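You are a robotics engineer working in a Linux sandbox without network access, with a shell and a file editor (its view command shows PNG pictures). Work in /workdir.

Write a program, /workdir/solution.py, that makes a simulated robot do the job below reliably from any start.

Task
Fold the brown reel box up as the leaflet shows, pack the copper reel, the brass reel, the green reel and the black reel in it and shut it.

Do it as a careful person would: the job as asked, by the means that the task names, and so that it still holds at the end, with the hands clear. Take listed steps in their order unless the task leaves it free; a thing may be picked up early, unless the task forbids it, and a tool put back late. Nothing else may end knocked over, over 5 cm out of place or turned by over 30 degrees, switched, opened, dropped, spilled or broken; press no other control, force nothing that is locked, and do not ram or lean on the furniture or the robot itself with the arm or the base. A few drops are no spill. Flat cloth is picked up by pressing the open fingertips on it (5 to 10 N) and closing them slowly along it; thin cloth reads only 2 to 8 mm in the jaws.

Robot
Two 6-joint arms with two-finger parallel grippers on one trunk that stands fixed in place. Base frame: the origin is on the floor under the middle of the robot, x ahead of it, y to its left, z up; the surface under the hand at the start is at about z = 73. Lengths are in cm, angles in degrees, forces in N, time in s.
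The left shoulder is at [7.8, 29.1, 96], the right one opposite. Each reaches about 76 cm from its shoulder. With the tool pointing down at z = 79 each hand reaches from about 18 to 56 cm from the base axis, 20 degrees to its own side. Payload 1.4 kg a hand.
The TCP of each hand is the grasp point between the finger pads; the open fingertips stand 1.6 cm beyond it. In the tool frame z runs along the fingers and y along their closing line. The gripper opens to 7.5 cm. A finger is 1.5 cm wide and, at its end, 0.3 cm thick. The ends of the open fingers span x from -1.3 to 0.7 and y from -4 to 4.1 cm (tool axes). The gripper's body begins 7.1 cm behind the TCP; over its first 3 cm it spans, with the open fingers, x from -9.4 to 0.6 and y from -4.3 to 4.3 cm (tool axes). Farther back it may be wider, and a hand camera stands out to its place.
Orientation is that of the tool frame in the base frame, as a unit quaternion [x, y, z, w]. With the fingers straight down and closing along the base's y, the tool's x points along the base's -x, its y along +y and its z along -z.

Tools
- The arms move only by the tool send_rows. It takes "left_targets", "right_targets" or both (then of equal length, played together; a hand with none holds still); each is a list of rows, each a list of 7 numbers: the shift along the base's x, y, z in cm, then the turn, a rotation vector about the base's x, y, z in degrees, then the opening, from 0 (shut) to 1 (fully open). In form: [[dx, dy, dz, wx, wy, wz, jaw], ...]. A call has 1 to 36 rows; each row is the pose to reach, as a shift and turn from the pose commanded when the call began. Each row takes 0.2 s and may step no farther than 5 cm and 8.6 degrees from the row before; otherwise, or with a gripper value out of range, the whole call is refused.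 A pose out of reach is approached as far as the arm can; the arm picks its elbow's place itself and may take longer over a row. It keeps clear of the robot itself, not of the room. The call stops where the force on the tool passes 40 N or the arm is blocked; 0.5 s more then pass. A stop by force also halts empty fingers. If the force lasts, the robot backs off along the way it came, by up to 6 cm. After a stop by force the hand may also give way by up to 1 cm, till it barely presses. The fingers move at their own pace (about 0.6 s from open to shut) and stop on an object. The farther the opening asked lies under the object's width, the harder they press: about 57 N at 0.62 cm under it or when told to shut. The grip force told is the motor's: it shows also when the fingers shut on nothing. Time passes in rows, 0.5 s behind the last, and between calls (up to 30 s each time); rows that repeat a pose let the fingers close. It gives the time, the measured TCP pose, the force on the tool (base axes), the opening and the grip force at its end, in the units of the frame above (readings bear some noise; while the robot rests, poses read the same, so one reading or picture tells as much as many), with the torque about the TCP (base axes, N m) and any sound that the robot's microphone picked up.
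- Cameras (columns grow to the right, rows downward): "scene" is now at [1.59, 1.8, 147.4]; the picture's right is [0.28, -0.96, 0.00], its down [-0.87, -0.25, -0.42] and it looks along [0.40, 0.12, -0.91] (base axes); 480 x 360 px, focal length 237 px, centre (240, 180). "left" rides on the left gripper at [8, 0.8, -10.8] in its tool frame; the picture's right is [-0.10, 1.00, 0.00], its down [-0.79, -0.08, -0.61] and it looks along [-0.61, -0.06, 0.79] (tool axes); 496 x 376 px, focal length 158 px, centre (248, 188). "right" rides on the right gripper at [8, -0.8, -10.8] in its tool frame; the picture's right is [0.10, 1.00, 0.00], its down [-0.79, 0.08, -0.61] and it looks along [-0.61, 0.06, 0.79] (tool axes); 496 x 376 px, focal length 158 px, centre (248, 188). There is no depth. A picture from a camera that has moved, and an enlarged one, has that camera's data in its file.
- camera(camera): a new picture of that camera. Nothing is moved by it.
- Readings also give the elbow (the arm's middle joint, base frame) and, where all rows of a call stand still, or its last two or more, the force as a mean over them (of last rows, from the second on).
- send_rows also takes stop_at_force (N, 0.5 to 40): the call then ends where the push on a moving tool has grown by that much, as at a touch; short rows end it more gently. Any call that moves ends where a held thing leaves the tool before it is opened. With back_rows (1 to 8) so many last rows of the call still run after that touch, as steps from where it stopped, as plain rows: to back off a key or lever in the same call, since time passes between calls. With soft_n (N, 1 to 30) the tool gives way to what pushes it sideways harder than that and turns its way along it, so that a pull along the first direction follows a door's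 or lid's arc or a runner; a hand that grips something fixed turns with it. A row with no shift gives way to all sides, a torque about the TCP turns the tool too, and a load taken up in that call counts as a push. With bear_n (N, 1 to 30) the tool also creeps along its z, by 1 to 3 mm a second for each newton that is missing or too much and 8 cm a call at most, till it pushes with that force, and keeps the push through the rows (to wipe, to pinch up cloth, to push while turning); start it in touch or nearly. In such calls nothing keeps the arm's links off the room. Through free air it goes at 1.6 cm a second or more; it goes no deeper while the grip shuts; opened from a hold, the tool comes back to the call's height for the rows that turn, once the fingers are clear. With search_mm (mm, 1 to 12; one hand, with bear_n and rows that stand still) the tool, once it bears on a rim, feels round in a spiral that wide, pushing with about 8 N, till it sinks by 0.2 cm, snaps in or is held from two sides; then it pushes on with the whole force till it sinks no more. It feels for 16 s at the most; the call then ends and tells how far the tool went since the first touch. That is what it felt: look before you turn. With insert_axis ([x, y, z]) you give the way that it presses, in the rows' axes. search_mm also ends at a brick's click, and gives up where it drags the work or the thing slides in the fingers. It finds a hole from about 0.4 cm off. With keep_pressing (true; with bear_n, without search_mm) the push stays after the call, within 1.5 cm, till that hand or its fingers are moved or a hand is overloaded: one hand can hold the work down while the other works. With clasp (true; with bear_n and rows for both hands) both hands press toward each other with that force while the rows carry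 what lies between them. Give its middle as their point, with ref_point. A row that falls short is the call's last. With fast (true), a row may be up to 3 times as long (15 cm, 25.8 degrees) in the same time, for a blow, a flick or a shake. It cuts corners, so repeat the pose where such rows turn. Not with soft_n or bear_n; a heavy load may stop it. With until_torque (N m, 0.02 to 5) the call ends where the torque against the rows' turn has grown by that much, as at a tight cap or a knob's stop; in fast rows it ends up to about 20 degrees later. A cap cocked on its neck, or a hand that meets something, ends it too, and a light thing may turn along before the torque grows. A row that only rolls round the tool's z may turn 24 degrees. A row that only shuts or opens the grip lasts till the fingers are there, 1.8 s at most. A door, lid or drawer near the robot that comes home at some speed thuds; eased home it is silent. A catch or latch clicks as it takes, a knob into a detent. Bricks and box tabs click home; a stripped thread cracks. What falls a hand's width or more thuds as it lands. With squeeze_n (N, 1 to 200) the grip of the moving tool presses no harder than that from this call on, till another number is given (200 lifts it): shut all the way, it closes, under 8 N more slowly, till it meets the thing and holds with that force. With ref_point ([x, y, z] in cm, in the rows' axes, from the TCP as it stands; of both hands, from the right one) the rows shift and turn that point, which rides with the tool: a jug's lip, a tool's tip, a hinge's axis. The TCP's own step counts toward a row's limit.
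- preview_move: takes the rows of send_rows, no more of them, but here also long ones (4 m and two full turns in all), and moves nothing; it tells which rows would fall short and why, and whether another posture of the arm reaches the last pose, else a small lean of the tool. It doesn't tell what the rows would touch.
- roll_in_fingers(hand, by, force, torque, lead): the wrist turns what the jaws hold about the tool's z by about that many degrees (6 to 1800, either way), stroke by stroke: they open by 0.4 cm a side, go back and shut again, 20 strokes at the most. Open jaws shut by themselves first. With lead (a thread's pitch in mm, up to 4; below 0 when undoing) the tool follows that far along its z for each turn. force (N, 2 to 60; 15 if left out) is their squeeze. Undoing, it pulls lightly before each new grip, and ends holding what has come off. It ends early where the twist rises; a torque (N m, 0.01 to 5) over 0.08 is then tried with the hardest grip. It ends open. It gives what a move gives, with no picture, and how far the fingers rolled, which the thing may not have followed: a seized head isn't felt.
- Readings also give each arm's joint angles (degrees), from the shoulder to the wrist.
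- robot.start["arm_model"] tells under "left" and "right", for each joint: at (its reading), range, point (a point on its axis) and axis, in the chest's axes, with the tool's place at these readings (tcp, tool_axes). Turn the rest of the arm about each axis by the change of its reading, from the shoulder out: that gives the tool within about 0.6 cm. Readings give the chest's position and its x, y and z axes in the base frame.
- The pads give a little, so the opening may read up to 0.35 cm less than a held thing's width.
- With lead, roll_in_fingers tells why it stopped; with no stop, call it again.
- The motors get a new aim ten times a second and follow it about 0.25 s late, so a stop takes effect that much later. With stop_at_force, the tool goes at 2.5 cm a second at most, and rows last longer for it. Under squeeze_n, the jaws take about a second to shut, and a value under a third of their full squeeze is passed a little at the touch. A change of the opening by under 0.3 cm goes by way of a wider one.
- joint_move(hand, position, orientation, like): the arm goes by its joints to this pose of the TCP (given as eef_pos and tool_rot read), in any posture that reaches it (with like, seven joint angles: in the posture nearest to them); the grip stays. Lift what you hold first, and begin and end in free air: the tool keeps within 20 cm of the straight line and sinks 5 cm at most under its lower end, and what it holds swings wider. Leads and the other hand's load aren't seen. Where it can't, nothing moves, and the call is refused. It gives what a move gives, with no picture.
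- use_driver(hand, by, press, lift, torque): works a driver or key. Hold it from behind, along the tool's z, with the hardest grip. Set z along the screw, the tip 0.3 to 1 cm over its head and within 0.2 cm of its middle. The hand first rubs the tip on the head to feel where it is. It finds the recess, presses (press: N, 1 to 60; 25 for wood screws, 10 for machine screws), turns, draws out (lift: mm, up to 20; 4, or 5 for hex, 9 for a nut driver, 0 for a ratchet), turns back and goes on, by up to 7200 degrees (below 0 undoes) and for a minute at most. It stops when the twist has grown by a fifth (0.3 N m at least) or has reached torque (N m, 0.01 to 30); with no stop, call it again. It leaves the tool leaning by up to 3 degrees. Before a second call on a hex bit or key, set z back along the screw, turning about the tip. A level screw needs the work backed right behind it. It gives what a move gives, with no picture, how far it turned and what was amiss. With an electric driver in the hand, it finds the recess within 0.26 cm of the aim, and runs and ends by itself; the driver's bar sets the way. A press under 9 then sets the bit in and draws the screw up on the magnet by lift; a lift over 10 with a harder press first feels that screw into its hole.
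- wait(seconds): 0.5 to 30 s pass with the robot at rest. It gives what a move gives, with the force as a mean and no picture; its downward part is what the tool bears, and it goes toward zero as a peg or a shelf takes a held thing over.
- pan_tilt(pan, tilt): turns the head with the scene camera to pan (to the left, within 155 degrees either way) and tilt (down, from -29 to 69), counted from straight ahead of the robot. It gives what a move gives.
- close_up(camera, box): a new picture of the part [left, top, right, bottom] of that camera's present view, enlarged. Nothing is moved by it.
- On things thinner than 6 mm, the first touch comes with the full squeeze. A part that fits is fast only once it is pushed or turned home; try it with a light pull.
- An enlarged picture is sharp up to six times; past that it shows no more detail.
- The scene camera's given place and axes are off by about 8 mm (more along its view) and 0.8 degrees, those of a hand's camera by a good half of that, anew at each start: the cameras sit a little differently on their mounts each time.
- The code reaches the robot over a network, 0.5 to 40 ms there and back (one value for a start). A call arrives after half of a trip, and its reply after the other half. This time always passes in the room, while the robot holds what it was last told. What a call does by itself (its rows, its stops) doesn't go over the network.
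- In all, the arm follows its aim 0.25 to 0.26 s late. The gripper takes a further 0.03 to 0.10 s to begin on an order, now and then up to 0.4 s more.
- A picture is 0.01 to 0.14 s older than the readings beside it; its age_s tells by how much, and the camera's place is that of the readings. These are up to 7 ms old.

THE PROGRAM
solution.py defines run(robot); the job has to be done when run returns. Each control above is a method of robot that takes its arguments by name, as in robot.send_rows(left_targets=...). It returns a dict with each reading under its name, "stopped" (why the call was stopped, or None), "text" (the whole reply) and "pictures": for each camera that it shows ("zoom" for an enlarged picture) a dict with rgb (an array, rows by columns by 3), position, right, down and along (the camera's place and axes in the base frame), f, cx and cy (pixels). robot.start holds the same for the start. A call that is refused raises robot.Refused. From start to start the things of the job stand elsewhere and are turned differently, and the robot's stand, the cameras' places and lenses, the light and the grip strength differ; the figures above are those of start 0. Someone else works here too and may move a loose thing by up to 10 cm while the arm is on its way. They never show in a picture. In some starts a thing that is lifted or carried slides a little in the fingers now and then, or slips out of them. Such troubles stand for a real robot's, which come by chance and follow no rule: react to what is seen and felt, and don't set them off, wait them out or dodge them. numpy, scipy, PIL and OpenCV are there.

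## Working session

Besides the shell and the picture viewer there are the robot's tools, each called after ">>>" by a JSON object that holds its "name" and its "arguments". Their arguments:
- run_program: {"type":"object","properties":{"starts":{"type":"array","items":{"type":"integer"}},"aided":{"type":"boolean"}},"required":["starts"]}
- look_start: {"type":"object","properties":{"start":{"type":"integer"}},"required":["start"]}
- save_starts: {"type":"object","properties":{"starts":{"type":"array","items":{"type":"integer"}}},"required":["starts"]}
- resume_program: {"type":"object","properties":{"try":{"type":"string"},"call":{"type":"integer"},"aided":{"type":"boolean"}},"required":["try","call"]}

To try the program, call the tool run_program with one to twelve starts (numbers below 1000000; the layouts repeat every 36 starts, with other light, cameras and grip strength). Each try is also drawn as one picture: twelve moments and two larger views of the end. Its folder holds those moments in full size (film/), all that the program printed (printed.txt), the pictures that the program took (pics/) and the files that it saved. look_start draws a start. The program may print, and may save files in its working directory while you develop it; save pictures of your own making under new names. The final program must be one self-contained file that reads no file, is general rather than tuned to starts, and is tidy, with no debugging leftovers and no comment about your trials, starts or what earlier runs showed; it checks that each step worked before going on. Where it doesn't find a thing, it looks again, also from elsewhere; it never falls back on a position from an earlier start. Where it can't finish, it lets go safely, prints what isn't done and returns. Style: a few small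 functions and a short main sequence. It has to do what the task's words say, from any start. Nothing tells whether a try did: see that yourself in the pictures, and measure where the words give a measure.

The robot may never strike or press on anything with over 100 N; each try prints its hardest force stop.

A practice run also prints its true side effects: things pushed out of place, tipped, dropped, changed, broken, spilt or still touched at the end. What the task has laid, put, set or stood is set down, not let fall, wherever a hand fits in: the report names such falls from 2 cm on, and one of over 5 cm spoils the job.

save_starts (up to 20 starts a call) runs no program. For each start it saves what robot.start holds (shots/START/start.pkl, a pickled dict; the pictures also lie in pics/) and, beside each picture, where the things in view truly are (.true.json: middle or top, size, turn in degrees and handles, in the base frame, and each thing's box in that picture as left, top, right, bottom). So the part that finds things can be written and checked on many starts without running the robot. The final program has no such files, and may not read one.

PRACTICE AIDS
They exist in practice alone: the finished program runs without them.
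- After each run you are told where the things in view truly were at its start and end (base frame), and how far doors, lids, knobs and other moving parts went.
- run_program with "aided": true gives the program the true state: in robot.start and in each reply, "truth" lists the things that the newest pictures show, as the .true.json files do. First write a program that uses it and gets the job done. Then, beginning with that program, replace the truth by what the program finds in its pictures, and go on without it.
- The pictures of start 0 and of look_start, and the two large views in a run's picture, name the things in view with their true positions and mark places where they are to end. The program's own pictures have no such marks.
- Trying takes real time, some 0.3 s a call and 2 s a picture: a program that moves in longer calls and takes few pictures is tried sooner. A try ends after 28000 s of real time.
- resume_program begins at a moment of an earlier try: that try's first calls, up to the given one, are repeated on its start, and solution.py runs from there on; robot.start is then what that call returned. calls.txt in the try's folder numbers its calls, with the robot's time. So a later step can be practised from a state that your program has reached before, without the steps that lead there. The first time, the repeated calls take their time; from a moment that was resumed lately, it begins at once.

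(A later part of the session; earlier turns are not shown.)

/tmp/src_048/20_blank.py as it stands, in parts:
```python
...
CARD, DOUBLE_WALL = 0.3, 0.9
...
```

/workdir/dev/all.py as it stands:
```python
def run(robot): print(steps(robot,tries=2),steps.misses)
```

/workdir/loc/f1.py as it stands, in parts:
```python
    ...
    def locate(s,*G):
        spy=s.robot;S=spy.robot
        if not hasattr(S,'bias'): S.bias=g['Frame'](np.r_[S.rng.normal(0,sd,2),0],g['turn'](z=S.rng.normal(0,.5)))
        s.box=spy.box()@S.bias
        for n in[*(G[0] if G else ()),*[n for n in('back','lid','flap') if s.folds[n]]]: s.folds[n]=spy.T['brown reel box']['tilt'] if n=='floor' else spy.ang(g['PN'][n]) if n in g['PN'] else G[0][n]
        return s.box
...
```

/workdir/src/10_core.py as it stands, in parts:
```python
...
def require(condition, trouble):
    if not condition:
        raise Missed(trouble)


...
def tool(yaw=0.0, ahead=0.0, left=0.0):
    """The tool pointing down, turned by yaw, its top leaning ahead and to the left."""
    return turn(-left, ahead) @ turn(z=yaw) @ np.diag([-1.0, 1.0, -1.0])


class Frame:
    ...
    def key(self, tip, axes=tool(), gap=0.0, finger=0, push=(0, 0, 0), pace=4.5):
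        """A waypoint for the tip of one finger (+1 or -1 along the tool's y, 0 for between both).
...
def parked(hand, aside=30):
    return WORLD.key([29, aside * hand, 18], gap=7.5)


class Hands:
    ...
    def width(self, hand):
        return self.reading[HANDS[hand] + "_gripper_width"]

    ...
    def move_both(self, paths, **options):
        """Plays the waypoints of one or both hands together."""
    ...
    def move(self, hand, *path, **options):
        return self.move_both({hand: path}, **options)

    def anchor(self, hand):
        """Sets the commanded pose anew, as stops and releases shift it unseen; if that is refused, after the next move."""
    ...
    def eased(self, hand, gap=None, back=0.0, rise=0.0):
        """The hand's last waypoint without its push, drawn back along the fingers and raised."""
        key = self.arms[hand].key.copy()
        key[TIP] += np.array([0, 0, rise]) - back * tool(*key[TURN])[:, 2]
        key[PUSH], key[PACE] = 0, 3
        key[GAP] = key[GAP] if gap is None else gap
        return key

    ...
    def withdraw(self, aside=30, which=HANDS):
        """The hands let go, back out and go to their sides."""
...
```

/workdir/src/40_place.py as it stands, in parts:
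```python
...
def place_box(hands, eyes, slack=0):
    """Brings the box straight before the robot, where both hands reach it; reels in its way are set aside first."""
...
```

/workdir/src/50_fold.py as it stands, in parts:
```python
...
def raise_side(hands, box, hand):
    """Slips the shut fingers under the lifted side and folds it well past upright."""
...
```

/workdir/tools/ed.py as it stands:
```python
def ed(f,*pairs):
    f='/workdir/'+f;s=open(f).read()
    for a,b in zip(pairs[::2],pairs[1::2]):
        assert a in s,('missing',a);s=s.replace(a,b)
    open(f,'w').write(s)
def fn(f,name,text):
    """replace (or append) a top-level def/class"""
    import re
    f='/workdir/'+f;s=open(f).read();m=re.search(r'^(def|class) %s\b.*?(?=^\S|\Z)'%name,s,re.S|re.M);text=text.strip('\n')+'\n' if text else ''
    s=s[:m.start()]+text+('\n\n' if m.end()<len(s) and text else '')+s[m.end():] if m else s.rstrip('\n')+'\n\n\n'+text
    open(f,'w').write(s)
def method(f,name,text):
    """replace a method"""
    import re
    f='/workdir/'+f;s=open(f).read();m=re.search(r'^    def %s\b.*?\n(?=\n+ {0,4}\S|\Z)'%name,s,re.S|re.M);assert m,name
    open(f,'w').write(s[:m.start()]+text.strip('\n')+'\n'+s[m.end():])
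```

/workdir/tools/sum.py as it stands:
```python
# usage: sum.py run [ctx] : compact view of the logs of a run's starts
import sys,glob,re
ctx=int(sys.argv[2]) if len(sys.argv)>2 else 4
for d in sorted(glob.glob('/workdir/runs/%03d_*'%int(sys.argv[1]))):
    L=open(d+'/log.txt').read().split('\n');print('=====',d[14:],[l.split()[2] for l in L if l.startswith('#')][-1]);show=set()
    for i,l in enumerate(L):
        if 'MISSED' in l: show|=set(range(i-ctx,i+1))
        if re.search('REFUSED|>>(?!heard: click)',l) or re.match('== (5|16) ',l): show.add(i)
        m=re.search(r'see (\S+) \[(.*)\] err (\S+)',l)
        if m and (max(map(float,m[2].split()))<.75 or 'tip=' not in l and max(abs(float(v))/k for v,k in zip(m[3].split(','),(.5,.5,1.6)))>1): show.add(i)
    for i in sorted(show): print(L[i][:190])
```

```bash
cd /workdir && for d in runs/048_* runs/049_*; do echo == $d; grep -n "start_side\|see fold_side" $d/log.txt | cut -c1-130; done | head -120; cat dev/e1.py; cat dev/lid.py | head -20
```

```text
== runs/048_start0
25:#39 start_side t=57 box(34.2,4.5,0.0;-3/0) |l F19 w6.15/15 |r F1 w7.48 !!ik left [25, 36, 116, 27, 88, 21] 0.6 
26:#40 start_side t=60 LS=33 |l F14 w5.55/2 !!ik left [37, 47, 97, 50, 110, 36] 0.6 
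27:#41 start_side t=61 LS=11 |l e-0.1,0.4,0.2 F4 w4.33 !!ik left [33, 42, 105, 41, 102, 31] 0.6 
28:#42 start_side t=62 box(34.2,4.2,0.0;-3/0) |l F3 w7.17 !!ik left [26, 31, 113, 36, 90, 22] 0.6 
29:   see fold_side [1.] err -0.2,0.0,-0.5 LS=11/11
35:   see fold_side [1.   1.   0.74] err -0.2,0.0,-0.3 LS=85/84
40:#54 start_side t=92 box(33.8,3.9,0.0;-3/0) |l F1 w7.48 |r F21 w5.97/14 !!ik right [36, 40, 108, 31, 88, 40] 0.3 
41:#55 start_side t=95 RS=5 |r F17 w4.35 !!ik right [46, 57, 77, 64, 105, 52] 0.3 
42:#56 start_side t=96 |r e-0.1,-0.4,0.1 F3 w4.33 !!ik right [43, 49, 90, 51, 100, 47] 0.3 
43:#57 start_side t=98 box(33.8,4.2,0.0;-3/0) |r F3 w7.41 !!ik right [37, 36, 105, 40, 90, 41] 0.3 
44:   see fold_side [1.] err -0.2,0.1,-0.5 RS=7/5
50:   see fold_side [0.73 0.74 0.54] err -0.2,0.6,-1.0 RS=79/83
== runs/049_start12
== runs/049_start20
36:#53 start_side t=77 |l e-0.4,0.1,0.1 F21 w5.97/15 |r F1 w7.49 
37:#54 start_side t=81 box(33.8,-4.0,0.0;0/0) LS=2 |l F20 w4.46 
38:#55 start_side t=82 |l F4 w4.34 
39:#56 start_side t=84 |l F3 w7.38 
40:   see fold_side [1.] err -0.0,-0.1,0.3 LS=5/2
46:   see fold_side [1. 1. 1.] err -0.0,-0.1,-0.5 LS=18/13
50:#67 start_side t=109 box(33.6,-4.3,0.0;1/0) |l e-0.4,0.0,0.1 F22 w5.87/15 |r e-0.5,-0.3,0.1 F1 w7.50 
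51:#68 start_side t=112 box(33.6,-4.7,0.0;2/0) LS=40 |l e-0.4,0.3,0.1 F21 w4.82/2 
52:#69 start_side t=113 LS=31 |l e-0.3,0.8,0.5 F2 w4.39/4 
53:#70 start_side t=114 box(33.7,-5.0,0.0;2/0) LS=18 |l F2 w7.44 
54:   see fold_side [1.] err -0.0,-0.1,-0.3 LS=18/18
60:   see fold_side [1.   1.   0.74] err 0.0,-0.1,-0.2 LS=84/84
63:#80 start_side t=138 box(33.6,-5.4,0.0;2/0) |l F2 w7.52 |r e-0.5,-0.1,-0.3 F18 w6.05/10 
64:#81 start_side t=141 RS=9 |r F14 w4.25 
65:#82 start_side t=142 |r e-0.3,-0.6,-0.0 F3 w4.35 
66:#83 start_side t=144 box(33.7,-4.8,0.0;2/0) |r F2 w7.40 
67:   see fold_side [1.] err -0.0,-0.1,-0.5 LS=83/84 RS=11/9
73:   see fold_side [1.   1.   0.96] err -0.1,-0.0,-0.4 LS=83/84 RS=84/82
== runs/049_start29
35:#52 start_side t=74 box(33.7,-4.6,0.0;2/0) |l e-0.4,0.0,-0.1 F20 w6.10/15 |r e-0.4,-0.1,-0.1 F2 w7.48 
36:#53 start_side t=77 LS=4 |l F21 w4.36 
37:#54 start_side t=78 |l F4 w4.31 
38:#55 start_side t=79 box(33.7,-4.9,0.0;2/0) |l F3 w7.42 
39:   see fold_side [1.] err -0.1,-0.0,-0.4 LS=4/4
45:   see fold_side [1. 1. 1.] err -0.1,-0.0,0.5 LS=17/15
49:#66 start_side t=104 box(33.6,-4.6,0.0;2/0) |l e-0.7,-0.0,-0.0 F19 w5.95/13 |r e-0.0,-0.4,0.1 F1 w7.49 
50:#67 start_side t=107 LS=46 |l e-0.5,0.5,-0.0 F20 w4.82/5 
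51:#68 start_side t=108 LS=36 |l e-0.5,1.0,0.4 F5 w4.45/6 
52:#69 start_side t=109 box(33.6,-5.1,0.0;3/0) LS=17 |l F3 w7.41 
53:   see fold_side [1.] err -0.0,-0.0,-0.3 LS=14/17
59:   see fold_side [1.   1.   0.75] err -0.0,-0.0,-0.2 LS=83/84
62:#79 start_side t=132 box(33.6,-5.5,0.0;3/0) |l F1 w7.49 |r e-0.4,0.0,-0.1 F20 w6.11/10 
63:#80 start_side t=136 RS=10 |r F16 w4.50 
64:#81 start_side t=137 |r e-0.3,-0.4,0.2 F1 w4.46 
65:#82 start_side t=139 box(33.6,-5.2,0.0;3/0) |r F3 w7.38 
66:   see fold_side [1.] err -0.0,0.0,-0.2 LS=83/83 RS=10/10
72:   see fold_side [1.   1.   0.94] err -0.0,0.0,-0.2 LS=82/83 RS=85/83
== runs/049_start9
17:#30 start_side t=44 box(33.7,4.5,0.0;-4/0) |l e-0.5,0.1,0.1 F24 w6.32/14 |r F1 w7.47 
18:#31 start_side t=46 LS=33 |l e-0.4,-0.2,0.2 F22 w5.73/3 
19:#32 start_side t=47 LS=11 |l e-0.4,0.3,0.3 F5 w4.48 
20:#33 start_side t=49 box(33.7,4.2,0.0;-4/0) |l F2 w7.43 
21:   see fold_side [0.8] err -0.2,-0.0,0.3 LS=7/11
27:   see fold_side [0.9  0.9  0.83] err -0.2,-0.0,0.4 LS=85/83
30:#43 start_side t=73 box(33.6,3.8,0.0;-3/0) |l F1 w7.45 |r e-0.6,0.0,0.0 F20 w6.07/16 
31:#44 start_side t=76 RS=3 |r e-0.5,0.3,0.1 F20 w4.26 
32:#45 start_side t=77 |r e-0.4,-0.1,0.2 F4 w4.30 
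33:#46 start_side t=78 |r F2 w7.30 
34:   see fold_side [0.82] err -0.2,-0.1,0.3 LS=83/83 RS=1/3
40:   see fold_side [0.88 0.89 0.9 ] err -0.2,-0.0,-0.1 LS=84/83 RS=3/4
44:#57 start_side t=103 box(33.6,3.3,0.0;-3/0) |l F2 w7.47 |r e-0.7,0.1,-0.0 F20 w6.10/13 
45:#58 start_side t=106 RS=36 |r e-0.7,0.2,0.1 F22 w5.50/4 
46:#59 start_side t=107 box(33.8,3.8,0.0;-3/0) RS=19 |r e-0.6,-0.7,0.4 F3 w4.45/2 
47:#60 start_side t=108 box(33.8,4.1,0.1;-4/0) RS=14 |r F3 w7.17 
48:   see fold_side [0.88] err -0.2,-0.1,0.8 LS=83/82 RS=4/14
54:   see fold_side [0.93 0.93 0.69] err -0.1,0.1,-0.6 LS=85/82 RS=85/84
def both(H,E):
    for h in HANDS:
        for t in range(3):
            try: start_side(H,place_box(H,E),h);break
            except Missed as e: log('!!! MISSED',e);H.retreat()
STEPS[1]=('both',both)
def run(robot): steps(robot,0,2,tries=2)
```

```bash
cd /workdir && PYTHONPATH=tools python3 - <<'E'
from ed import *
fn('src/50_fold.py','start_side','''
def start_side(hands, box, hand):
    """Lifts a side off the table: one fingertip stands on the floor, the other pad takes the edge up.

    Tells whether the edge has stayed on the pad.
    """
    def standing(height, lean, gap, force, pace=1):
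        return box.key([-1, 11.3 * hand, height], tool(0, 0, lean * hand), gap, 0, (0, 0, -force), pace)

    def rocking(lean, gap, force):
        return box.key([-1, 8.35 * hand, CARD], tool(0, 0, lean * hand), gap, -hand, (0, 0, -force), 1)

    hands.move_both({-hand: [hands.eased(-hand), parked(-hand)], hand: [
        standing(8, 3, 7.4, 0, 4.5), standing(1.2, 3, 7.4, 0, 4.5), standing(0.15, 3.5, 7.4, 3, 0.35),
        standing(0.15, 3.5, 7.4, 18), standing(0.15, 3.5, 6.9, 18), standing(0.15, 3.2, 6.4, 19),
        standing(0.15, 2.6, 6, 20), *[standing(0.15, 2, 5.6, 20)] * 2]}, squeeze_n=15)
    hands.move(hand, rocking(-3, 5.2, 20), rocking(-12, 4.8, 20), rocking(-24, 4.3, 19))
    pinched = hands.width(hand) > 4.65
    hands.move(hand, rocking(-14, 4.3, 2))
    hands.move(hand, rocking(-12, 7, 0), standing(4, 0, 7.4, 0, 3), squeeze_n=200)
    hands.anchor(hand)
    return pinched
''')
fn('src/50_fold.py','fold_side','''
def fold_side(hands, eyes, hand):
    side, box = ("side", hand), place_box(hands, eyes)
    for _ in range(3 * (eyes.folds[side] < 20)):
        lifted = start_side(hands, box, hand)
        box = eyes.locate({side: 8})
        if lifted:
            break
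    raise_side(hands, box, hand)
    hands.withdraw()
    eyes.locate(*[{side: angle, ("ear", hand, -1): -angle / 8, ("ear", hand, 1): -angle / 8} for angle in (82, 50, 5)])
    require(eyes.folds[side] > 76, "the side does not stand")
''')
E
echo "def run(robot): print(steps(robot,tries=3),steps.misses)" > dev/all.py
timeout 500 python3 loc/full.py 3 0 3; tail -5 /tmp/full.log | cut -c1-200; python3 tools/mk2.py all
```

```text
3:okt90 15.254417419433594
#60 raise_side(w) t=85 B:RF=70 B:RB=74 B:l_tipp=19 FW:RF=10 BW:RB=13 RS:r_tipp=17
#61 raise_side t=87 RS=84 RF=0 RB=0 |r F6 w-0.05 B:RF=69 B:RB=72 B:l_tipp=20 FW:RF=9 BW:RB=11 RS:r_tipp=17
#62 withdraw t=90 |l F4 w7.50 |r F3 w7.50 B:l_tipp=17
   see fold_side [1.   1.   0.95] err -0.1,-0.0,-0.2 LS=83/83 RS=84/83
== 3 (call 63) LS=83 LF=-0 LB=-0 RS=83 RF=-0 RB=-0
```

>>> {"name": "run_program", "arguments": {"starts": [48,56,65,41,52,70], "aided": true}}

```text
start 48: the program ran to its end; ended at 608 s after 316 calls; force stops 1, the hardest at 40 N; side effects: none; picture: runs/051_start48/film.png
truly, at the start (base frame, cm): brown reel box middle [43.1, 6.1, 73.1], turned 70.0 degrees; copper reel middle [41.2, -28.1, 74.0], turned 94.0 degrees; brown reel box inside top [42.9, 6.1, 73.3], turned 70.0 degrees; brass reel middle [37.8, 29.2, 74.0], turned 169.0 degrees; green reel middle [43.7, -15.9, 74.0], turned 38.0 degrees; black reel middle [53.9, 24.6, 74.0], turned 78.0 degrees; brown reel box lid middle [26.2, 12.1, 73.1], turned to -0.0 degrees (shut 90.0, open 0.0); brown reel box back wall middle [34.4, 9.2, 73.1], turned to -0.0 degrees (shut 90.0, open 0.0); brown reel box right lid wing middle [29.5, 22.2, 73.1], turned to 0.0 degrees (shut 90.0, open 0.0); brown reel box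 left back ear middle [30.5, -1.8, 73.1], turned to 0.0 degrees (shut 90.0, open 0.0); brown reel box right back ear middle [38.4, 20.2, 73.1], turned to 0.0 degrees (shut 90.0, open 0.0); brown reel box left lid wing middle [22.4, 2.3, 73.1], turned to 0.0 degrees (shut 90.0, open 0.0); brown reel box lid flap middle [18.5, 14.9, 73.1], turned to -0.0 degrees (shut 90.0, open 0.0); brown reel box left side middle [39.1, -5.0, 73.1], turned to 0.0 degrees (shut 90.0, open 0.0); brown reel box right side middle [47.1, 17.1, 73.1], turned to -0.0 degrees (shut 90.0, open 0.0); brown reel box left front ear middle [47.8, -8.1, 73.1], turned to -0.0 degrees (shut 90.0, open 0.0)
truly, at the end (base frame, cm): black reel middle [34.0, -3.3, 74.3], turned -156.0 degrees; brown reel box wall top middle [36.8, -7.5, 78.3], turned to 77.6 degrees (shut 90.0, open 0.0); brown reel box front wall middle [36.9, -7.8, 75.7], turned to 89.6 degrees (shut 90.0, open 0.0); brown reel box inner wall middle [36.8, -7.1, 75.9], turned to 101.5 degrees (shut 90.0, open 0.0); brown reel box lid flap middle [36.7, -6.6, 75.5], turned to 84.5 degrees (shut 90.0, open 0.0); brown reel box back wall middle [35.2, 5.5, 75.7], turned to 87.7 degrees (shut 90.0, open 0.0); brown reel box left side middle [27.0, -2.3, 75.7], turned to 89.8 degrees (shut 90.0, open 0.0); brown reel box left lid wing middle [27.4, -1.7, 76.0], turned to 89.8 degrees (shut 90.0, open 0.0); brown reel box lid middle [36.0, -0.5, 77.9], turned to 95.2 degrees (shut 90.0, open 0.0); slide block middle [58.0, -33.5, 73.8], turned 0.0 degrees; wire guide middle [43.5, -57.5, 74.8], turned -90.0 degrees; clamp bar middle [36.5, -62.0, 73.6], turned 0.0 degrees; brown reel box right side middle [45.1, 0.0, 75.7], turned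 to 89.7 degrees (shut 90.0, open 0.0); wire guide middle [43.5, -63.0, 74.8], turned -90.0 degrees
truly, parts that move: brown reel box lid turns from 90 (shut) to 0 (open) degrees: -0 at the start, -3.9 to 95.2 on the way, 95.2 at the end; brown reel box back wall turns from 90 (shut) to 0 (open) degrees: -0 at the start, -4.2 to 90.5 on the way, 87.7 at the end; brown reel box right lid wing turns from 90 (shut) to 0 (open) degrees: 0 at the start, 0 to 160.4 on the way, 87.4 at the end; brown reel box left back ear turns from 90 (shut) to 0 (open) degrees: 0 at the start, -29.1 to 153 on the way, 89.5 at the end; brown reel box right back ear turns from 90 (shut) to 0 (open) degrees: 0 at the start, -28.8 to 152.9 on the way, 89.5 at the end; brown reel box left lid wing turns from 90 (shut) to 0 (open) degrees: 0 at the start, 0 to 167.8 on the way, 89.8 at the end; brown reel box lid flap turns from 90 (shut) to 0 (open) degrees: -0 at the start, -0 to 95 on the way, 84.5 at the end; brown reel box left side turns from 90 (shut) to 0 (open) degrees: 0 at the start, 0 to 147.2 on the way, 89.8 at the end
True ['1:the box is not to be seen as', '9:stopped in row 13 (right han']

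start 56: the program ran to its end; ended at 479 s after 242 calls; force stops 0; side effects: none; picture: runs/051_start56/film.png
truly, at the start (base frame, cm): brown reel box middle [37.8, -14.6, 73.1], turned -115.0 degrees; copper reel middle [30.2, -41.1, 74.0], turned -97.0 degrees; brown reel box inside top [37.9, -14.6, 73.3], turned -115.0 degrees; brass reel middle [26.6, 11.9, 74.0], turned 171.0 degrees; green reel middle [36.5, -33.5, 74.0], turned -28.0 degrees; black reel middle [51.1, 7.6, 74.0], turned 12.0 degrees; brown reel box right side middle [32.7, -25.2, 73.1], turned to 0.0 degrees (shut 90.0, open 0.0); brown reel box left front ear middle [34.4, 0.0, 73.1], turned to -0.0 degrees (shut 90.0, open 0.0); brown reel box inner wall middle [24.2, -8.1, 73.1], turned to -0.0 degrees (shut 90.0, open 0.0); brown reel box wall top middle [26.8, -9.4, 73.1], turned to -0.0 degrees (shut 90.0, open 0.0); brown reel box right back ear middle [41.0, -29.1, 73.1], turned to 0.0 degrees (shut 90.0, open 0.0); brown reel box front wall middle [29.4, -10.6, 73.1], turned to -0.0 degrees (shut 90.0, open 0.0); brown reel box right front ear middle [24.4, -21.2, 73.1], turned to -0.0 degrees (shut 90.0, open 0.0); brown reel box left side middle [42.8, -4.0, 73.1], turned to 0.0 degrees (shut 90.0, open 0.0); brown reel box right lid wing middle [49.7, -32.0, 73.1], turned to 0.0 degrees (shut 90.0, open 0.0); brown reel box back wall middle [46.1, -18.5, 73.1], turned to -0.0 degrees (shut 90.0, open 0.0)
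truly, at the end (base frame, cm): brown reel box middle [36.0, -1.7, 73.1], turned 7.0 degrees; copper reel middle [41.2, -3.7, 74.3], turned -30.0 degrees; brown reel box inside top [36.0, -1.6, 73.3], turned 7.0 degrees; brass reel middle [31.3, 0.5, 74.3], turned -34.0 degrees; green reel middle [38.2, 1.8, 74.3], turned 69.0 degrees; black reel middle [34.2, -3.9, 74.3], turned 90.0 degrees; brown reel box lid flap middle [34.9, 6.7, 90.6], turned to 50.2 degrees (shut 90.0, open 0.0); brown reel box lid middle [34.7, 8.3, 83.1], turned to 42.0 degrees (shut 90.0, open 0.0); brown reel box left lid wing middle [26.3, 5.3, 83.4], turned to 89.5 degrees (shut 90.0, open 0.0); brown reel box wall top middle [36.8, -8.0, 78.3], turned to 77.7 degrees (shut 90.0, open 0.0); brown reel box right lid wing middle [43.5, 7.5, 83.4], turned to 92.2 degrees (shut 90.0, open 0.0); brown reel box front wall middle [36.9, -8.3, 75.7], turned to 89.6 degrees (shut 90.0, open 0.0); brown reel box inner wall middle [36.8, -7.6, 75.9], turned to 101.3 degrees (shut 90.0, open 0.0); brown reel box back wall middle [34.9, 6.6, 75.1], turned to 47.9 degrees (shut 90.0, open 0.0); brown reel box left back ear middle [28.9, 3.8, 75.8], turned to 88.4 degrees (shut 90.0, open 0.0); brown reel box left side middle [26.9, -2.9, 75.7], turned to 88.6 degrees (shut 90.0, open 0.0)
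truly, parts that move: brown reel box right side turns from 90 (shut) to 0 (open) degrees: 0 at the start, 0 to 145.3 on the way, 88.9 at the end; brown reel box left front ear turns from 90 (shut) to 0 (open) degrees: -0 at the start, -29.3 to 140.9 on the way, 89.6 at the end; brown reel box inner wall turns from 90 (shut) to 0 (open) degrees: -0 at the start, -0 to 110.7 on the way, 101.3 at the end; brown reel box wall top turns from 90 (shut) to 0 (open) degrees: -0 at the start, -0 to 81.9 on the way, 77.7 at the end; brown reel box right back ear turns from 90 (shut) to 0 (open) degrees: 0 at the start, -24.8 to 152.7 on the way, 89.2 at the end; brown reel box front wall turns from 90 (shut) to 0 (open) degrees: -0 at the start, -0 to 90.3 on the way, 89.6 at the end; brown reel box right front ear turns from 90 (shut) to 0 (open) degrees: -0 at the start, -24.9 to 132.2 on the way, 89.6 at the end; brown reel box left side turns from 90 (shut) to 0 (open) degrees: 0 at the start, 0 to 147.2 on the way, 88.6 at the end
True []

start 65: the program ran to its end; ended at 498 s after 257 calls; force stops 0; side effects: none; picture: runs/051_start65/film.png
truly, at the start (base frame, cm): brown reel box middle [30.9, -12.8, 73.1], turned -82.0 degrees; copper reel middle [21.6, -33.0, 74.0], turned -81.0 degrees; brown reel box inside top [31.1, -12.7, 73.3], turned -82.0 degrees; brass reel middle [51.9, 12.5, 74.0], turned 102.0 degrees; green reel middle [42.2, -32.8, 74.0], turned 31.0 degrees; black reel middle [43.2, 13.9, 74.0], turned -96.0 degrees; brown reel box right side middle [32.5, -24.4, 73.1], turned to 0.0 degrees (shut 90.0, open 0.0); brown reel box right front ear middle [23.3, -25.6, 73.1], turned to -0.0 degrees (shut 90.0, open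 0.0); brown reel box right back ear middle [41.6, -23.1, 73.1], turned to 0.0 degrees (shut 90.0, open 0.0); slide block middle [43.0, -43.5, 73.8], turned 0.0 degrees; brown reel box front wall middle [21.8, -14.0, 73.1], turned to -0.0 degrees (shut 90.0, open 0.0); brown reel box wall top middle [18.9, -14.4, 73.1], turned to -0.0 degrees (shut 90.0, open 0.0); brown reel box back wall middle [40.1, -11.5, 73.1], turned to -0.0 degrees (shut 90.0, open 0.0); brown reel box right lid wing middle [50.4, -20.8, 73.1], turned to 0.0 degrees (shut 90.0, open 0.0); brown reel box inner wall middle [16.1, -14.8, 73.1], turned to -0.0 degrees (shut 90.0, open 0.0); brown reel box lid middle [48.7, -10.3, 73.1], turned to -0.0 degrees (shut 90.0, open 0.0)
truly, at the end (base frame, cm): brown reel box middle [36.0, -2.5, 73.1], turned 8.0 degrees; copper reel middle [40.8, -4.4, 74.3], turned -42.0 degrees; brown reel box inside top [36.0, -2.4, 73.3], turned 8.0 degrees; brass reel middle [31.2, -0.2, 74.3], turned -151.0 degrees; green reel middle [37.7, 0.9, 74.3], turned 128.0 degrees; black reel middle [33.9, -5.1, 74.3], turned 0.0 degrees; brown reel box left front ear middle [30.7, -9.7, 75.7], turned to 89.6 degrees (shut 90.0, open 0.0); brown reel box wall top middle [36.9, -8.8, 78.3], turned to 77.9 degrees (shut 90.0, open 0.0); slide block middle [43.0, -43.5, 73.8], turned 0.0 degrees; brown reel box front wall middle [36.9, -9.1, 75.7], turned to 89.6 degrees (shut 90.0, open 0.0); brown reel box inner wall middle [36.8, -8.4, 75.9], turned to 101.1 degrees (shut 90.0, open 0.0); brown reel box lid flap middle [36.8, -8.0, 75.5], turned to 84.9 degrees (shut 90.0, open 0.0); brown reel box left side middle [26.9, -3.9, 75.7], turned to 89.7 degrees (shut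 90.0, open 0.0); brown reel box left lid wing middle [27.3, -3.3, 76.0], turned to 91.4 degrees (shut 90.0, open 0.0); brown reel box back wall middle [35.0, 4.1, 75.7], turned to 88.1 degrees (shut 90.0, open 0.0); brown reel box left back ear middle [28.8, 2.8, 75.7], turned to 89.5 degrees (shut 90.0, open 0.0)
truly, parts that move: brown reel box right side turns from 90 (shut) to 0 (open) degrees: 0 at the start, 0 to 147.4 on the way, 88.6 at the end; brown reel box right front ear turns from 90 (shut) to 0 (open) degrees: -0 at the start, -29.8 to 143 on the way, 89.6 at the end; brown reel box right back ear turns from 90 (shut) to 0 (open) degrees: 0 at the start, -29.8 to 151.1 on the way, 92.6 at the end; brown reel box front wall turns from 90 (shut) to 0 (open) degrees: -0 at the start, -0 to 90.3 on the way, 89.6 at the end; brown reel box wall top turns from 90 (shut) to 0 (open) degrees: -0 at the start, -0 to 81.4 on the way, 77.9 at the end; brown reel box back wall turns from 90 (shut) to 0 (open) degrees: -0 at the start, -3.8 to 90.5 on the way, 88.1 at the end; brown reel box right lid wing turns from 90 (shut) to 0 (open) degrees: 0 at the start, 0 to 170 on the way, 92.1 at the end; brown reel box inner wall turns from 90 (shut) to 0 (open) degrees: -0 at the start, -0 to 110.7 on the way, 101.1 at the end
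True []

start 41: the program ran to its end; ended at 334 s after 170 calls; force stops 3, the hardest at 40 N; side effects: none; picture: runs/051_start41/film.png
truly, at the start (base frame, cm): brown reel box middle [41.9, -16.9, 73.1], turned -102.0 degrees; copper reel middle [39.0, -39.4, 74.0], turned 65.0 degrees; brown reel box inside top [42.1, -16.9, 73.3], turned -102.0 degrees; brass reel middle [40.5, 11.3, 74.0], turned -147.0 degrees; green reel middle [55.1, -35.7, 74.0], turned -66.0 degrees; black reel middle [65.2, 13.7, 74.0], turned -25.0 degrees; brown reel box right front ear middle [30.4, -26.5, 73.1], turned to -0.0 degrees (shut 90.0, open 0.0); brown reel box right side middle [39.5, -28.4, 73.1], turned to 0.0 degrees (shut 90.0, open 0.0); brown reel box front wall middle [32.9, -15.0, 73.1], turned to -0.0 degrees (shut 90.0, open 0.0); brown reel box wall top middle [30.1, -14.4, 73.1], turned to -0.0 degrees (shut 90.0, open 0.0); brown reel box inner wall middle [27.3, -13.8, 73.1], turned to -0.0 degrees (shut 90.0, open 0.0); brown reel box right back ear middle [48.5, -30.3, 73.1], turned to 0.0 degrees (shut 90.0, open 0.0); brown reel box back wall middle [50.9, -18.8, 73.1], turned to -0.0 degrees (shut 90.0, open 0.0); brown reel box left front ear middle [35.3, -3.6, 73.1], turned to -0.0 degrees (shut 90.0, open 0.0); brown reel box left side middle [44.3, -5.4, 73.1], turned to 0.0 degrees (shut 90.0, open 0.0); brown reel box right lid wing middle [57.5, -31.0, 73.1], turned to 0.0 degrees (shut 90.0, open 0.0)
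truly, at the end (base frame, cm): brown reel box middle [30.8, -4.0, 73.1], turned -90.0 degrees; copper reel middle [39.0, -39.4, 74.0], turned 65.0 degrees; brown reel box inside top [30.9, -4.0, 73.3], turned -90.0 degrees; brass reel middle [35.6, 15.6, 74.0], turned -147.0 degrees; green reel middle [55.1, -35.7, 74.0], turned -66.0 degrees; black reel middle [65.2, 13.7, 74.0], turned -25.0 degrees; brown reel box right side middle [30.8, -13.2, 75.7], turned to 89.1 degrees (shut 90.0, open 0.0); brown reel box right back ear middle [37.3, -10.3, 75.7], turned to 86.3 degrees (shut 90.0, open 0.0); brown reel box wall top middle [24.4, -4.0, 78.3], turned to 78.6 degrees (shut 90.0, open 0.0); brown reel box left side middle [30.8, 5.2, 75.7], turned to 89.7 degrees (shut 90.0, open 0.0); brown reel box right lid wing middle [48.8, -14.6, 75.2], turned to 0.3 degrees (shut 90.0, open 0.0); brown reel box inner wall middle [24.8, -4.0, 75.9], turned to 100.4 degrees (shut 90.0, open 0.0); brown reel box front wall middle [24.1, -4.0, 75.7], turned to 89.6 degrees (shut 90.0, open 0.0); brown reel box left front ear middle [24.4, 2.2, 75.7], turned to 89.6 degrees (shut 90.0, open 0.0); brown reel box left back ear middle [37.2, 2.3, 75.7], turned to 88.6 degrees (shut 90.0, open 0.0); brown reel box back wall middle [40.0, -4.0, 73.6], turned to 9.4 degrees (shut 90.0, open 0.0)
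truly, parts that move: brown reel box right front ear turns from 90 (shut) to 0 (open) degrees: -0 at the start, -28 to 143.9 on the way, 89.6 at the end; brown reel box right side turns from 90 (shut) to 0 (open) degrees: 0 at the start, -0.1 to 146.9 on the way, 89.1 at the end; brown reel box front wall turns from 90 (shut) to 0 (open) degrees: -0 at the start, -0 to 90.2 on the way, 89.6 at the end; brown reel box wall top turns from 90 (shut) to 0 (open) degrees: -0 at the start, -0 to 81.7 on the way, 78.6 at the end; brown reel box inner wall turns from 90 (shut) to 0 (open) degrees: -0 at the start, -0 to 110.8 on the way, 100.4 at the end; brown reel box right back ear turns from 90 (shut) to 0 (open) degrees: 0 at the start, -27.9 to 148.7 on the way, 86.3 at the end; brown reel box back wall turns from 90 (shut) to 0 (open) degrees: -0 at the start, -5.4 to 44.4 on the way, 9.4 at the end; brown reel box left front ear turns from 90 (shut) to 0 (open) degrees: -0 at the start, -30.6 to 141.8 on the way, 89.6 at the end
False ['8:stopped in row 17 (left hand', '8:stopped in row 12 (left hand', '8:stopped in row 12 (left hand']

start 52: the program ran to its end; ended at 496 s after 248 calls; force stops 0; side effects: none; picture: runs/051_start52/film.png
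truly, at the start (base frame, cm): brown reel box middle [42.7, -4.4, 73.1], turned -110.0 degrees; copper reel middle [37.8, -29.7, 74.0], turned 90.0 degrees; brown reel box inside top [42.9, -4.4, 73.3], turned -110.0 degrees; brass reel middle [57.4, 14.5, 74.0], turned 80.0 degrees; black reel middle [48.1, 15.8, 74.0], turned 81.0 degrees; brown reel box right front ear middle [30.0, -12.2, 73.1], turned to -0.0 degrees (shut 90.0, open 0.0); brown reel box right side middle [38.7, -15.4, 73.1], turned to 0.0 degrees (shut 90.0, open 0.0); brown reel box front wall middle [34.0, -1.2, 73.1], turned to -0.0 degrees (shut 90.0, open 0.0); brown reel box wall top middle [31.3, -0.2, 73.1], turned to -0.0 degrees (shut 90.0, open 0.0); brown reel box inner wall middle [28.6, 0.7, 73.1], turned to -0.0 degrees (shut 90.0, open 0.0); brown reel box right back ear middle [47.3, -18.5, 73.1], turned to 0.0 degrees (shut 90.0, open 0.0); brown reel box back wall middle [51.4, -7.5, 73.1], turned to -0.0 degrees (shut 90.0, open 0.0); brown reel box left front ear middle [38.0, 9.8, 73.1], turned to -0.0 degrees (shut 90.0, open 0.0); brown reel box right lid wing middle [56.2, -20.5, 73.1], turned to 0.0 degrees (shut 90.0, open 0.0); brown reel box left side middle [46.7, 6.7, 73.1], turned to 0.0 degrees (shut 90.0, open 0.0); brown reel box lid middle [59.6, -10.5, 73.1], turned to -0.0 degrees (shut 90.0, open 0.0)
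truly, at the end (base frame, cm): brown reel box middle [35.7, -2.0, 73.1], turned 7.0 degrees; black reel middle [33.6, -4.5, 74.3], turned -108.0 degrees; brown reel box wall top middle [36.5, -8.3, 78.3], turned to 77.7 degrees (shut 90.0, open 0.0); brown reel box front wall middle [36.5, -8.7, 75.7], turned to 89.6 degrees (shut 90.0, open 0.0); brown reel box inner wall middle [36.4, -8.0, 75.9], turned to 101.3 degrees (shut 90.0, open 0.0); brown reel box lid flap middle [36.4, -7.6, 75.5], turned to 86.2 degrees (shut 90.0, open 0.0); brown reel box back wall middle [34.9, 4.6, 75.7], turned to 89.3 degrees (shut 90.0, open 0.0); brown reel box left back ear middle [28.7, 3.5, 75.7], turned to 89.6 degrees (shut 90.0, open 0.0); brown reel box left side middle [26.6, -3.1, 75.7], turned to 89.6 degrees (shut 90.0, open 0.0); brown reel box left lid wing middle [27.2, -2.7, 76.0], turned to 93.6 degrees (shut 90.0, open 0.0); brown reel box lid middle [35.6, -1.5, 77.9], turned to 93.8 degrees (shut 90.0, open 0.0); brown reel box right side middle [44.8, -0.9, 75.7], turned to 89.7 degrees (shut 90.0, open 0.0); slide block middle [58.0, -43.5, 73.8], turned 0.0 degrees; wire guide middle [43.5, -67.5, 74.8], turned -90.0 degrees
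truly, parts that move: brown reel box right front ear turns from 90 (shut) to 0 (open) degrees: -0 at the start, -43.5 to 143.3 on the way, 89.6 at the end; brown reel box right side turns from 90 (shut) to 0 (open) degrees: 0 at the start, 0 to 150.8 on the way, 89.7 at the end; brown reel box front wall turns from 90 (shut) to 0 (open) degrees: -0 at the start, -0 to 90.3 on the way, 89.6 at the end; brown reel box wall top turns from 90 (shut) to 0 (open) degrees: -0 at the start, -0 to 81.2 on the way, 77.7 at the end; brown reel box inner wall turns from 90 (shut) to 0 (open) degrees: -0 at the start, -0 to 110 on the way, 101.3 at the end; brown reel box right back ear turns from 90 (shut) to 0 (open) degrees: 0 at the start, -43.4 to 153 on the way, 91.2 at the end; brown reel box back wall turns from 90 (shut) to 0 (open) degrees: -0 at the start, -7.2 to 90.5 on the way, 89.3 at the end; brown reel box left front ear turns from 90 (shut) to 0 (open) degrees: -0 at the start, -27.9 to 143 on the way, 89.6 at the end
True []

start 70: the program ran to its end; ended at 525 s after 268 calls; force stops 1, the hardest at 40 N; side effects: none; picture: runs/051_start70/film.png
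truly, at the start (base frame, cm): brown reel box middle [37.2, -2.7, 73.1], turned -63.0 degrees; copper reel middle [40.7, -28.9, 74.0], turned 32.0 degrees; brown reel box inside top [37.4, -2.6, 73.3], turned -63.0 degrees; brass reel middle [64.2, 22.7, 74.0], turned -10.0 degrees; green reel middle [50.9, -22.4, 74.0], turned -146.0 degrees; black reel middle [32.7, 19.8, 74.0], turned 28.0 degrees; brown reel box right front ear middle [34.4, -17.3, 73.1], turned to -0.0 degrees (shut 90.0, open 0.0); brown reel box right side middle [42.6, -13.1, 73.1], turned to 0.0 degrees (shut 90.0, open 0.0); brown reel box front wall middle [29.0, -6.9, 73.1], turned to -0.0 degrees (shut 90.0, open 0.0); brown reel box wall top middle [26.4, -8.2, 73.1], turned to -0.0 degrees (shut 90.0, open 0.0); brown reel box inner wall middle [23.9, -9.5, 73.1], turned to -0.0 degrees (shut 90.0, open 0.0); brown reel box left front ear middle [23.6, 3.5, 73.1], turned to -0.0 degrees (shut 90.0, open 0.0); brown reel box left side middle [31.8, 7.8, 73.1], turned to 0.0 degrees (shut 90.0, open 0.0); brown reel box right back ear middle [50.7, -8.8, 73.1], turned to 0.0 degrees (shut 90.0, open 0.0); brown reel box back wall middle [45.4, 1.6, 73.1], turned to -0.0 degrees (shut 90.0, open 0.0); brown reel box left back ear middle [40.0, 12.0, 73.1], turned to 0.0 degrees (shut 90.0, open 0.0)
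truly, at the end (base frame, cm): brown reel box middle [36.0, -1.4, 73.1], turned 8.0 degrees; copper reel middle [40.6, -3.2, 74.3], turned 130.0 degrees; brown reel box inside top [35.9, -1.3, 73.3], turned 8.0 degrees; brass reel middle [31.2, 0.7, 74.3], turned 89.0 degrees; green reel middle [37.7, 1.8, 74.3], turned -48.0 degrees; black reel middle [33.9, -4.1, 74.3], turned 141.0 degrees; brown reel box wall top middle [36.8, -7.7, 78.3], turned to 78.1 degrees (shut 90.0, open 0.0); brown reel box front wall middle [36.9, -8.0, 75.7], turned to 89.6 degrees (shut 90.0, open 0.0); brown reel box inner wall middle [36.8, -7.3, 75.9], turned to 100.9 degrees (shut 90.0, open 0.0); brown reel box lid flap middle [36.7, -6.9, 75.5], turned to 84.9 degrees (shut 90.0, open 0.0); brown reel box back wall middle [35.0, 5.3, 75.7], turned to 88.2 degrees (shut 90.0, open 0.0); brown reel box left back ear middle [28.9, 4.0, 75.7], turned to 89.5 degrees (shut 90.0, open 0.0); slide block middle [53.0, -38.5, 73.8], turned 0.0 degrees; brown reel box right back ear middle [41.4, 5.7, 75.7], turned to 90.5 degrees (shut 90.0, open 0.0); brown reel box left side middle [26.9, -2.7, 75.7], turned to 89.7 degrees (shut 90.0, open 0.0); brown reel box left lid wing middle [27.3, -2.1, 76.0], turned to 89.1 degrees (shut 90.0, open 0.0)
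truly, parts that move: brown reel box right front ear turns from 90 (shut) to 0 (open) degrees: -0 at the start, -27.7 to 142.5 on the way, 89.6 at the end; brown reel box right side turns from 90 (shut) to 0 (open) degrees: 0 at the start, 0 to 146.2 on the way, 88.7 at the end; brown reel box front wall turns from 90 (shut) to 0 (open) degrees: -0 at the start, -0 to 90.3 on the way, 89.6 at the end; brown reel box wall top turns from 90 (shut) to 0 (open) degrees: -0 at the start, -0.1 to 81.6 on the way, 78.1 at the end; brown reel box inner wall turns from 90 (shut) to 0 (open) degrees: -0 at the start, -0 to 109.9 on the way, 100.9 at the end; brown reel box left front ear turns from 90 (shut) to 0 (open) degrees: -0 at the start, -43.3 to 140.5 on the way, 89.6 at the end; brown reel box left side turns from 90 (shut) to 0 (open) degrees: 0 at the start, -0.1 to 150.6 on the way, 89.7 at the end; brown reel box right back ear turns from 90 (shut) to 0 (open) degrees: 0 at the start, -27.6 to 153.3 on the way, 90.5 at the end
True ['8:stopped in row 18 (left hand']
```

```bash
cd /workdir; python3 tools/sum.py 51 5; tail -32 runs/051_start56/log.txt | cut -c1-180
```

```text
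===== 051_start41 t=334
== 5 (call 104) LS=84 LF=77 LB=89 RS=82 RF=79 RB=87 BW=-0 LID=0 FW=1
#131 fold_flap t=265 FL=49 |l F2 w4.97 
== 8 (call 131) LS=90 LF=90 LB=90 RS=89 RF=90 RB=86 BW=42 LID=6 FW=90 WT=81 IW=99 LW=1 FL=49
#132 hold_front t=265 |r F2 w0.84/59 
   see hold_front [0.92] err 0.1,-0.1,-0.2 BW=7/42 FL=55/49
#134 grip_panel t=269 |l e0.0,2.7,-0.8 F1 w6.38 >>stopped in row 17 (left hand): the force on the tool passed its limit at 40 N  
!!! MISSED fold the left wing stopped in row 17 (left hand): the force on the tool passed its limit at 40 N (the readings are from after the stop); the commanded pose is now the measured one
   see hold_front [0.88] err 0.2,-0.1,-0.6 BW=7/9 FL=55/49
#145 hold_front t=290 box(30.8,-4.1,0.0;0/0) |r e-0.5,-0.1,-0.2 F6 w0.84/59 
#146 hold_front t=291 |r F5 w0.84/59 
   see hold_front [0.91] err 0.1,-0.1,-0.8 BW=7/9 FL=55/49
#148 grip_panel t=294 LID=1 |l e0.6,2.1,-0.9 F2 w5.94 >>stopped in row 12 (left hand): the force on the tool passed its limit at 40 N  
!!! MISSED fold the left wing stopped in row 12 (left hand): the force on the tool passed its limit at 40 N (the readings are from after the stop); the commanded pose is now the measured one
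   see hold_front [0.88] err 0.1,-0.1,-0.7 BW=7/9 FL=55/49
#159 hold_front t=316 IW=101 |r F5 w0.81/59 
#160 hold_front t=316 |r F4 w0.81/59 
   see hold_front [0.91] err 0.1,-0.1,-0.3 BW=7/9 FL=55/49
#162 grip_panel t=319 |l e0.5,2.0,-1.0 F1 w5.77 >>stopped in row 12 (left hand): the force on the tool passed its limit at 40 N  
!!! MISSED fold the left wing stopped in row 12 (left hand): the force on the tool passed its limit at 40 N (the readings are from after the stop); the commanded pose is now the measured one
===== 051_start48 t=608
   see place_box [0.13 0.73] err 0.0,-0.2,0.3
#79 slide_box t=117 box(36.7,0.3,0.1;43/0) |l e-0.6,0.3,0.1 F12 w0.02 |r F9 w0.00 
#80 slide_box t=118 |l e-1.1,0.5,0.1 F13 w0.02 |r F9 w0.00 
#81 slide_box t=119 |l e-1.7,0.8,0.0 F15 w0.02 |r e0.0,0.4,0.0 F8 w0.00 
#82 slide_box t=120 |l F1 w0.02 |r e0.0,0.4,0.2 F2 w0.00 
   see place_box [0.14 0.26] err 2.2,-1.6,28.7
!!! MISSED fold the left side up the box is not to be seen as it should be
   see place_box [0.74] err -0.1,-0.2,0.3
   see place_box [0.71] err -0.1,0.3,-0.3 LS=80/74 RS=81/85
== 5 (call 176) LS=85 LF=75 LB=89 RS=81 RF=76 RB=89 BW=-1 LID=1
   see hold_front [0.98] err 0.1,-0.1,-0.1 BW=13/14 FL=53/49
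#215 hold_front t=412 |l e-0.4,0.0,-0.1 F3 w0.85/53 
#216 hold_front t=413 box(31.0,4.2,0.1;0/0) |l F3 w0.85/53 
   see hold_front [0.98] err 0.1,-0.0,-0.1 BW=12/13 FL=54/49
#218 grip_panel t=416 LID=3 |r e0.5,-1.5,-1.5 F1 w6.47 >>stopped in row 13 (right hand): the force on the tool passed its limit at 40 N  
!!! MISSED fold the right wing stopped in row 13 (right hand): the force on the tool passed its limit at 40 N (the readings are from after the stop); the commanded pose is now the measured o
== 16 (call 316) LS=90 LF=90 LB=90 RS=89 RF=90 RB=90 BW=88 LID=95 FW=90 WT=78 IW=102 LW=90 FL=84 RW=87
===== 051_start52 t=496
   see place_box [0.09 0.7 ] err -0.3,0.1,0.4
== 5 (call 110) LS=83 LF=78 LB=89 RS=81 RF=78 RB=89 FW=1 BW=-1 LID=1
== 16 (call 248) LS=90 LF=90 LB=90 RS=89 RF=90 RB=91 FW=90 BW=89 LID=93 WT=78 IW=101 LW=94 FL=86 RW=91
===== 051_start56 t=479
== 5 (call 116) LS=81 LF=77 LB=89 RS=82 RF=72 RB=89 BW=-0 LID=0
== 16 (call 242) LS=89 LF=90 LB=88 RS=89 RF=90 RB=89 BW=48 LID=42 FW=90 WT=78 IW=101 LW=90 FL=50 RW=92
===== 051_start65 t=498
== 5 (call 117) LS=83 LF=76 LB=89 RS=84 RF=78 RB=88 BW=-0 LID=0
   see hold_front [0.53 0.32] err 0.2,-0.4,0.4 BW=15/18
   see lock_front [0.65 0.24] err 0.2,-0.0,-0.2 BW=16/18
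   see raise_back [0.73 0.73] err 0.2,0.0,-0.1 BW=36/42
   see hold_front [0.71] err 0.2,0.1,-0.4 BW=39/41 FL=56/48
== 16 (call 257) LS=90 LF=90 LB=92 RS=89 RF=90 RB=93 BW=88 LID=93 FW=90 WT=78 IW=101 LW=91 FL=85 RW=92
===== 051_start70 t=525
== 5 (call 116) LS=85 LF=77 LB=89 RS=80 RF=78 RB=89 FW=1 BW=-1 LID=0
#143 fold_flap t=289 FL=49 |l F2 w4.98 
== 8 (call 143) LS=90 LF=90 LB=90 RS=89 RF=90 RB=89 FW=90 BW=42 LID=9 WT=81 IW=99 LW=1 FL=49
#144 hold_front t=290 box(30.9,2.0,0.1;0/0) |r F4 w0.85/59 
   see hold_front [0.88] err -0.1,-0.1,0.3 BW=10/42 FL=54/49
#146 grip_panel t=294 LID=4 |l e0.9,1.8,-1.3 F1 w5.95 >>stopped in row 18 (left hand): the force on the tool passed its limit at 40 N  
!!! MISSED fold the left wing stopped in row 18 (left hand): the force on the tool passed its limit at 40 N (the readings are from after the stop); the commanded pose is now the measured one
== 16 (call 268) LS=89 LF=90 LB=90 RS=89 RF=90 RB=90 FW=90 BW=88 LID=94 WT=78 IW=101 LW=90 FL=85 RW=87
#211 withdraw t=409 |l e-0.0,0.5,-0.2 F2 w7.48 |r e-0.4,-0.2,0.1 F3 w7.49 
   reels co(33.3,-6.8,0.3):0.4 br(38.5,2.6,0.3):0.2 gr(39.0,-4.5,0.3):0.1 bl(52.9,14.0,0.0):0.2
== 14 (call 212) LS=88 LF=90 LB=89 RS=89 RF=90 RB=89 BW=40 LID=3 FW=90 WT=79 IW=100 LW=89 FL=48 RW=94
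#213 withdraw t=410 |l e0.0,0.5,-0.1 F2 w7.48 |r e-0.4,-0.2,0.1 F2 w7.49 
   reels co(33.3,-6.8,0.3):0.4 br(38.5,2.6,0.3):0.2 gr(39.0,-4.5,0.3):0.1 bl(52.9,14.0,0.0):0.2
   see pack_reel [0.92] err 0.1,-0.1,-0.4 BW=37/40 FL=56/48
#216 pick_reel t=414 |l F5 w7.22 
#218 pick_reel t=418 BW=32 |l e-0.3,0.4,-0.4 F4 w4.66/56 
#219 pack_reel t=421 |l e-0.4,0.3,-0.5 F4 w4.66/56 
#220 put_reel t=423 |l F4 w4.66/56 
#221 put_reel t=425 |l F1 w5.45 
#223 withdraw t=430 |l F2 w7.38 |r F3 w7.49 
   reels co(33.2,-6.9,0.3):0.2 br(38.5,2.5,0.3):0.1 gr(38.9,-4.6,0.3):0.2 bl(33.5,0.1,0.3):0.1
== 15 (call 224) LS=88 LF=90 LB=89 RS=89 RF=90 RB=89 BW=32 LID=3 FW=90 WT=79 IW=100 LW=90 FL=48 RW=94
   see shut_lid [0.92] err 0.1,-0.0,-0.6 BW=28/32 FL=56/48
#226 turn_box t=435 |l F2 w0.86/58 
#227 turn_box t=439 box(35.9,-1.5,0.0;97/0) IW=102 |l e-0.4,0.2,-0.4 F2 w0.86/57 
#228 turn_box t=441 WT=78 |l F4 w3.46 
   see shut_lid [0.97] err 0.1,-0.1,0.4 BW=30/32 FL=57/48
#231 lower_lid t=445 |l F1 w7.34 
#232 lower_lid t=449 |l F1 w7.34 |r F2 w0.00 
#233 lower_lid t=453 box(36.0,-1.8,0.0;98/0) BW=90 LID=56 |l e0.3,-0.6,0.3 F3 w7.34 
#234 tuck_flap t=456 LID=61 |r e-0.1,-0.4,-0.3 F3 w4.99 
#235 tuck_flap t=458 |l F1 w7.34 
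#236 tuck_flap t=461 BW=84 LID=68 FL=92 |l F2 w7.34 |r F3 w3.57 
#237 tuck_flap t=463 LID=75 |r e-0.3,0.1,0.6 F6 w3.53/1 
#238 tuck_flap t=466 FL=91 |l F1 w7.34 |r e-0.5,1.8,2.9 F19 w4.70 
#239 tuck_flap(w) t=472 
#240 withdraw t=477 BW=48 LID=42 FL=50 |l F1 w7.34 |r F1 w7.47 
#241 shut_lid(w) t=479 
   see shut_lid [0.8  0.84 0.51] err 0.1,-0.1,0.3 BW=99/48 LID=79/42 FL=80/50
== 16 (call 242) LS=89 LF=90 LB=88 RS=89 RF=90 RB=89 BW=48 LID=42 FW=90 WT=78 IW=101 LW=90 FL=50 RW=92
```

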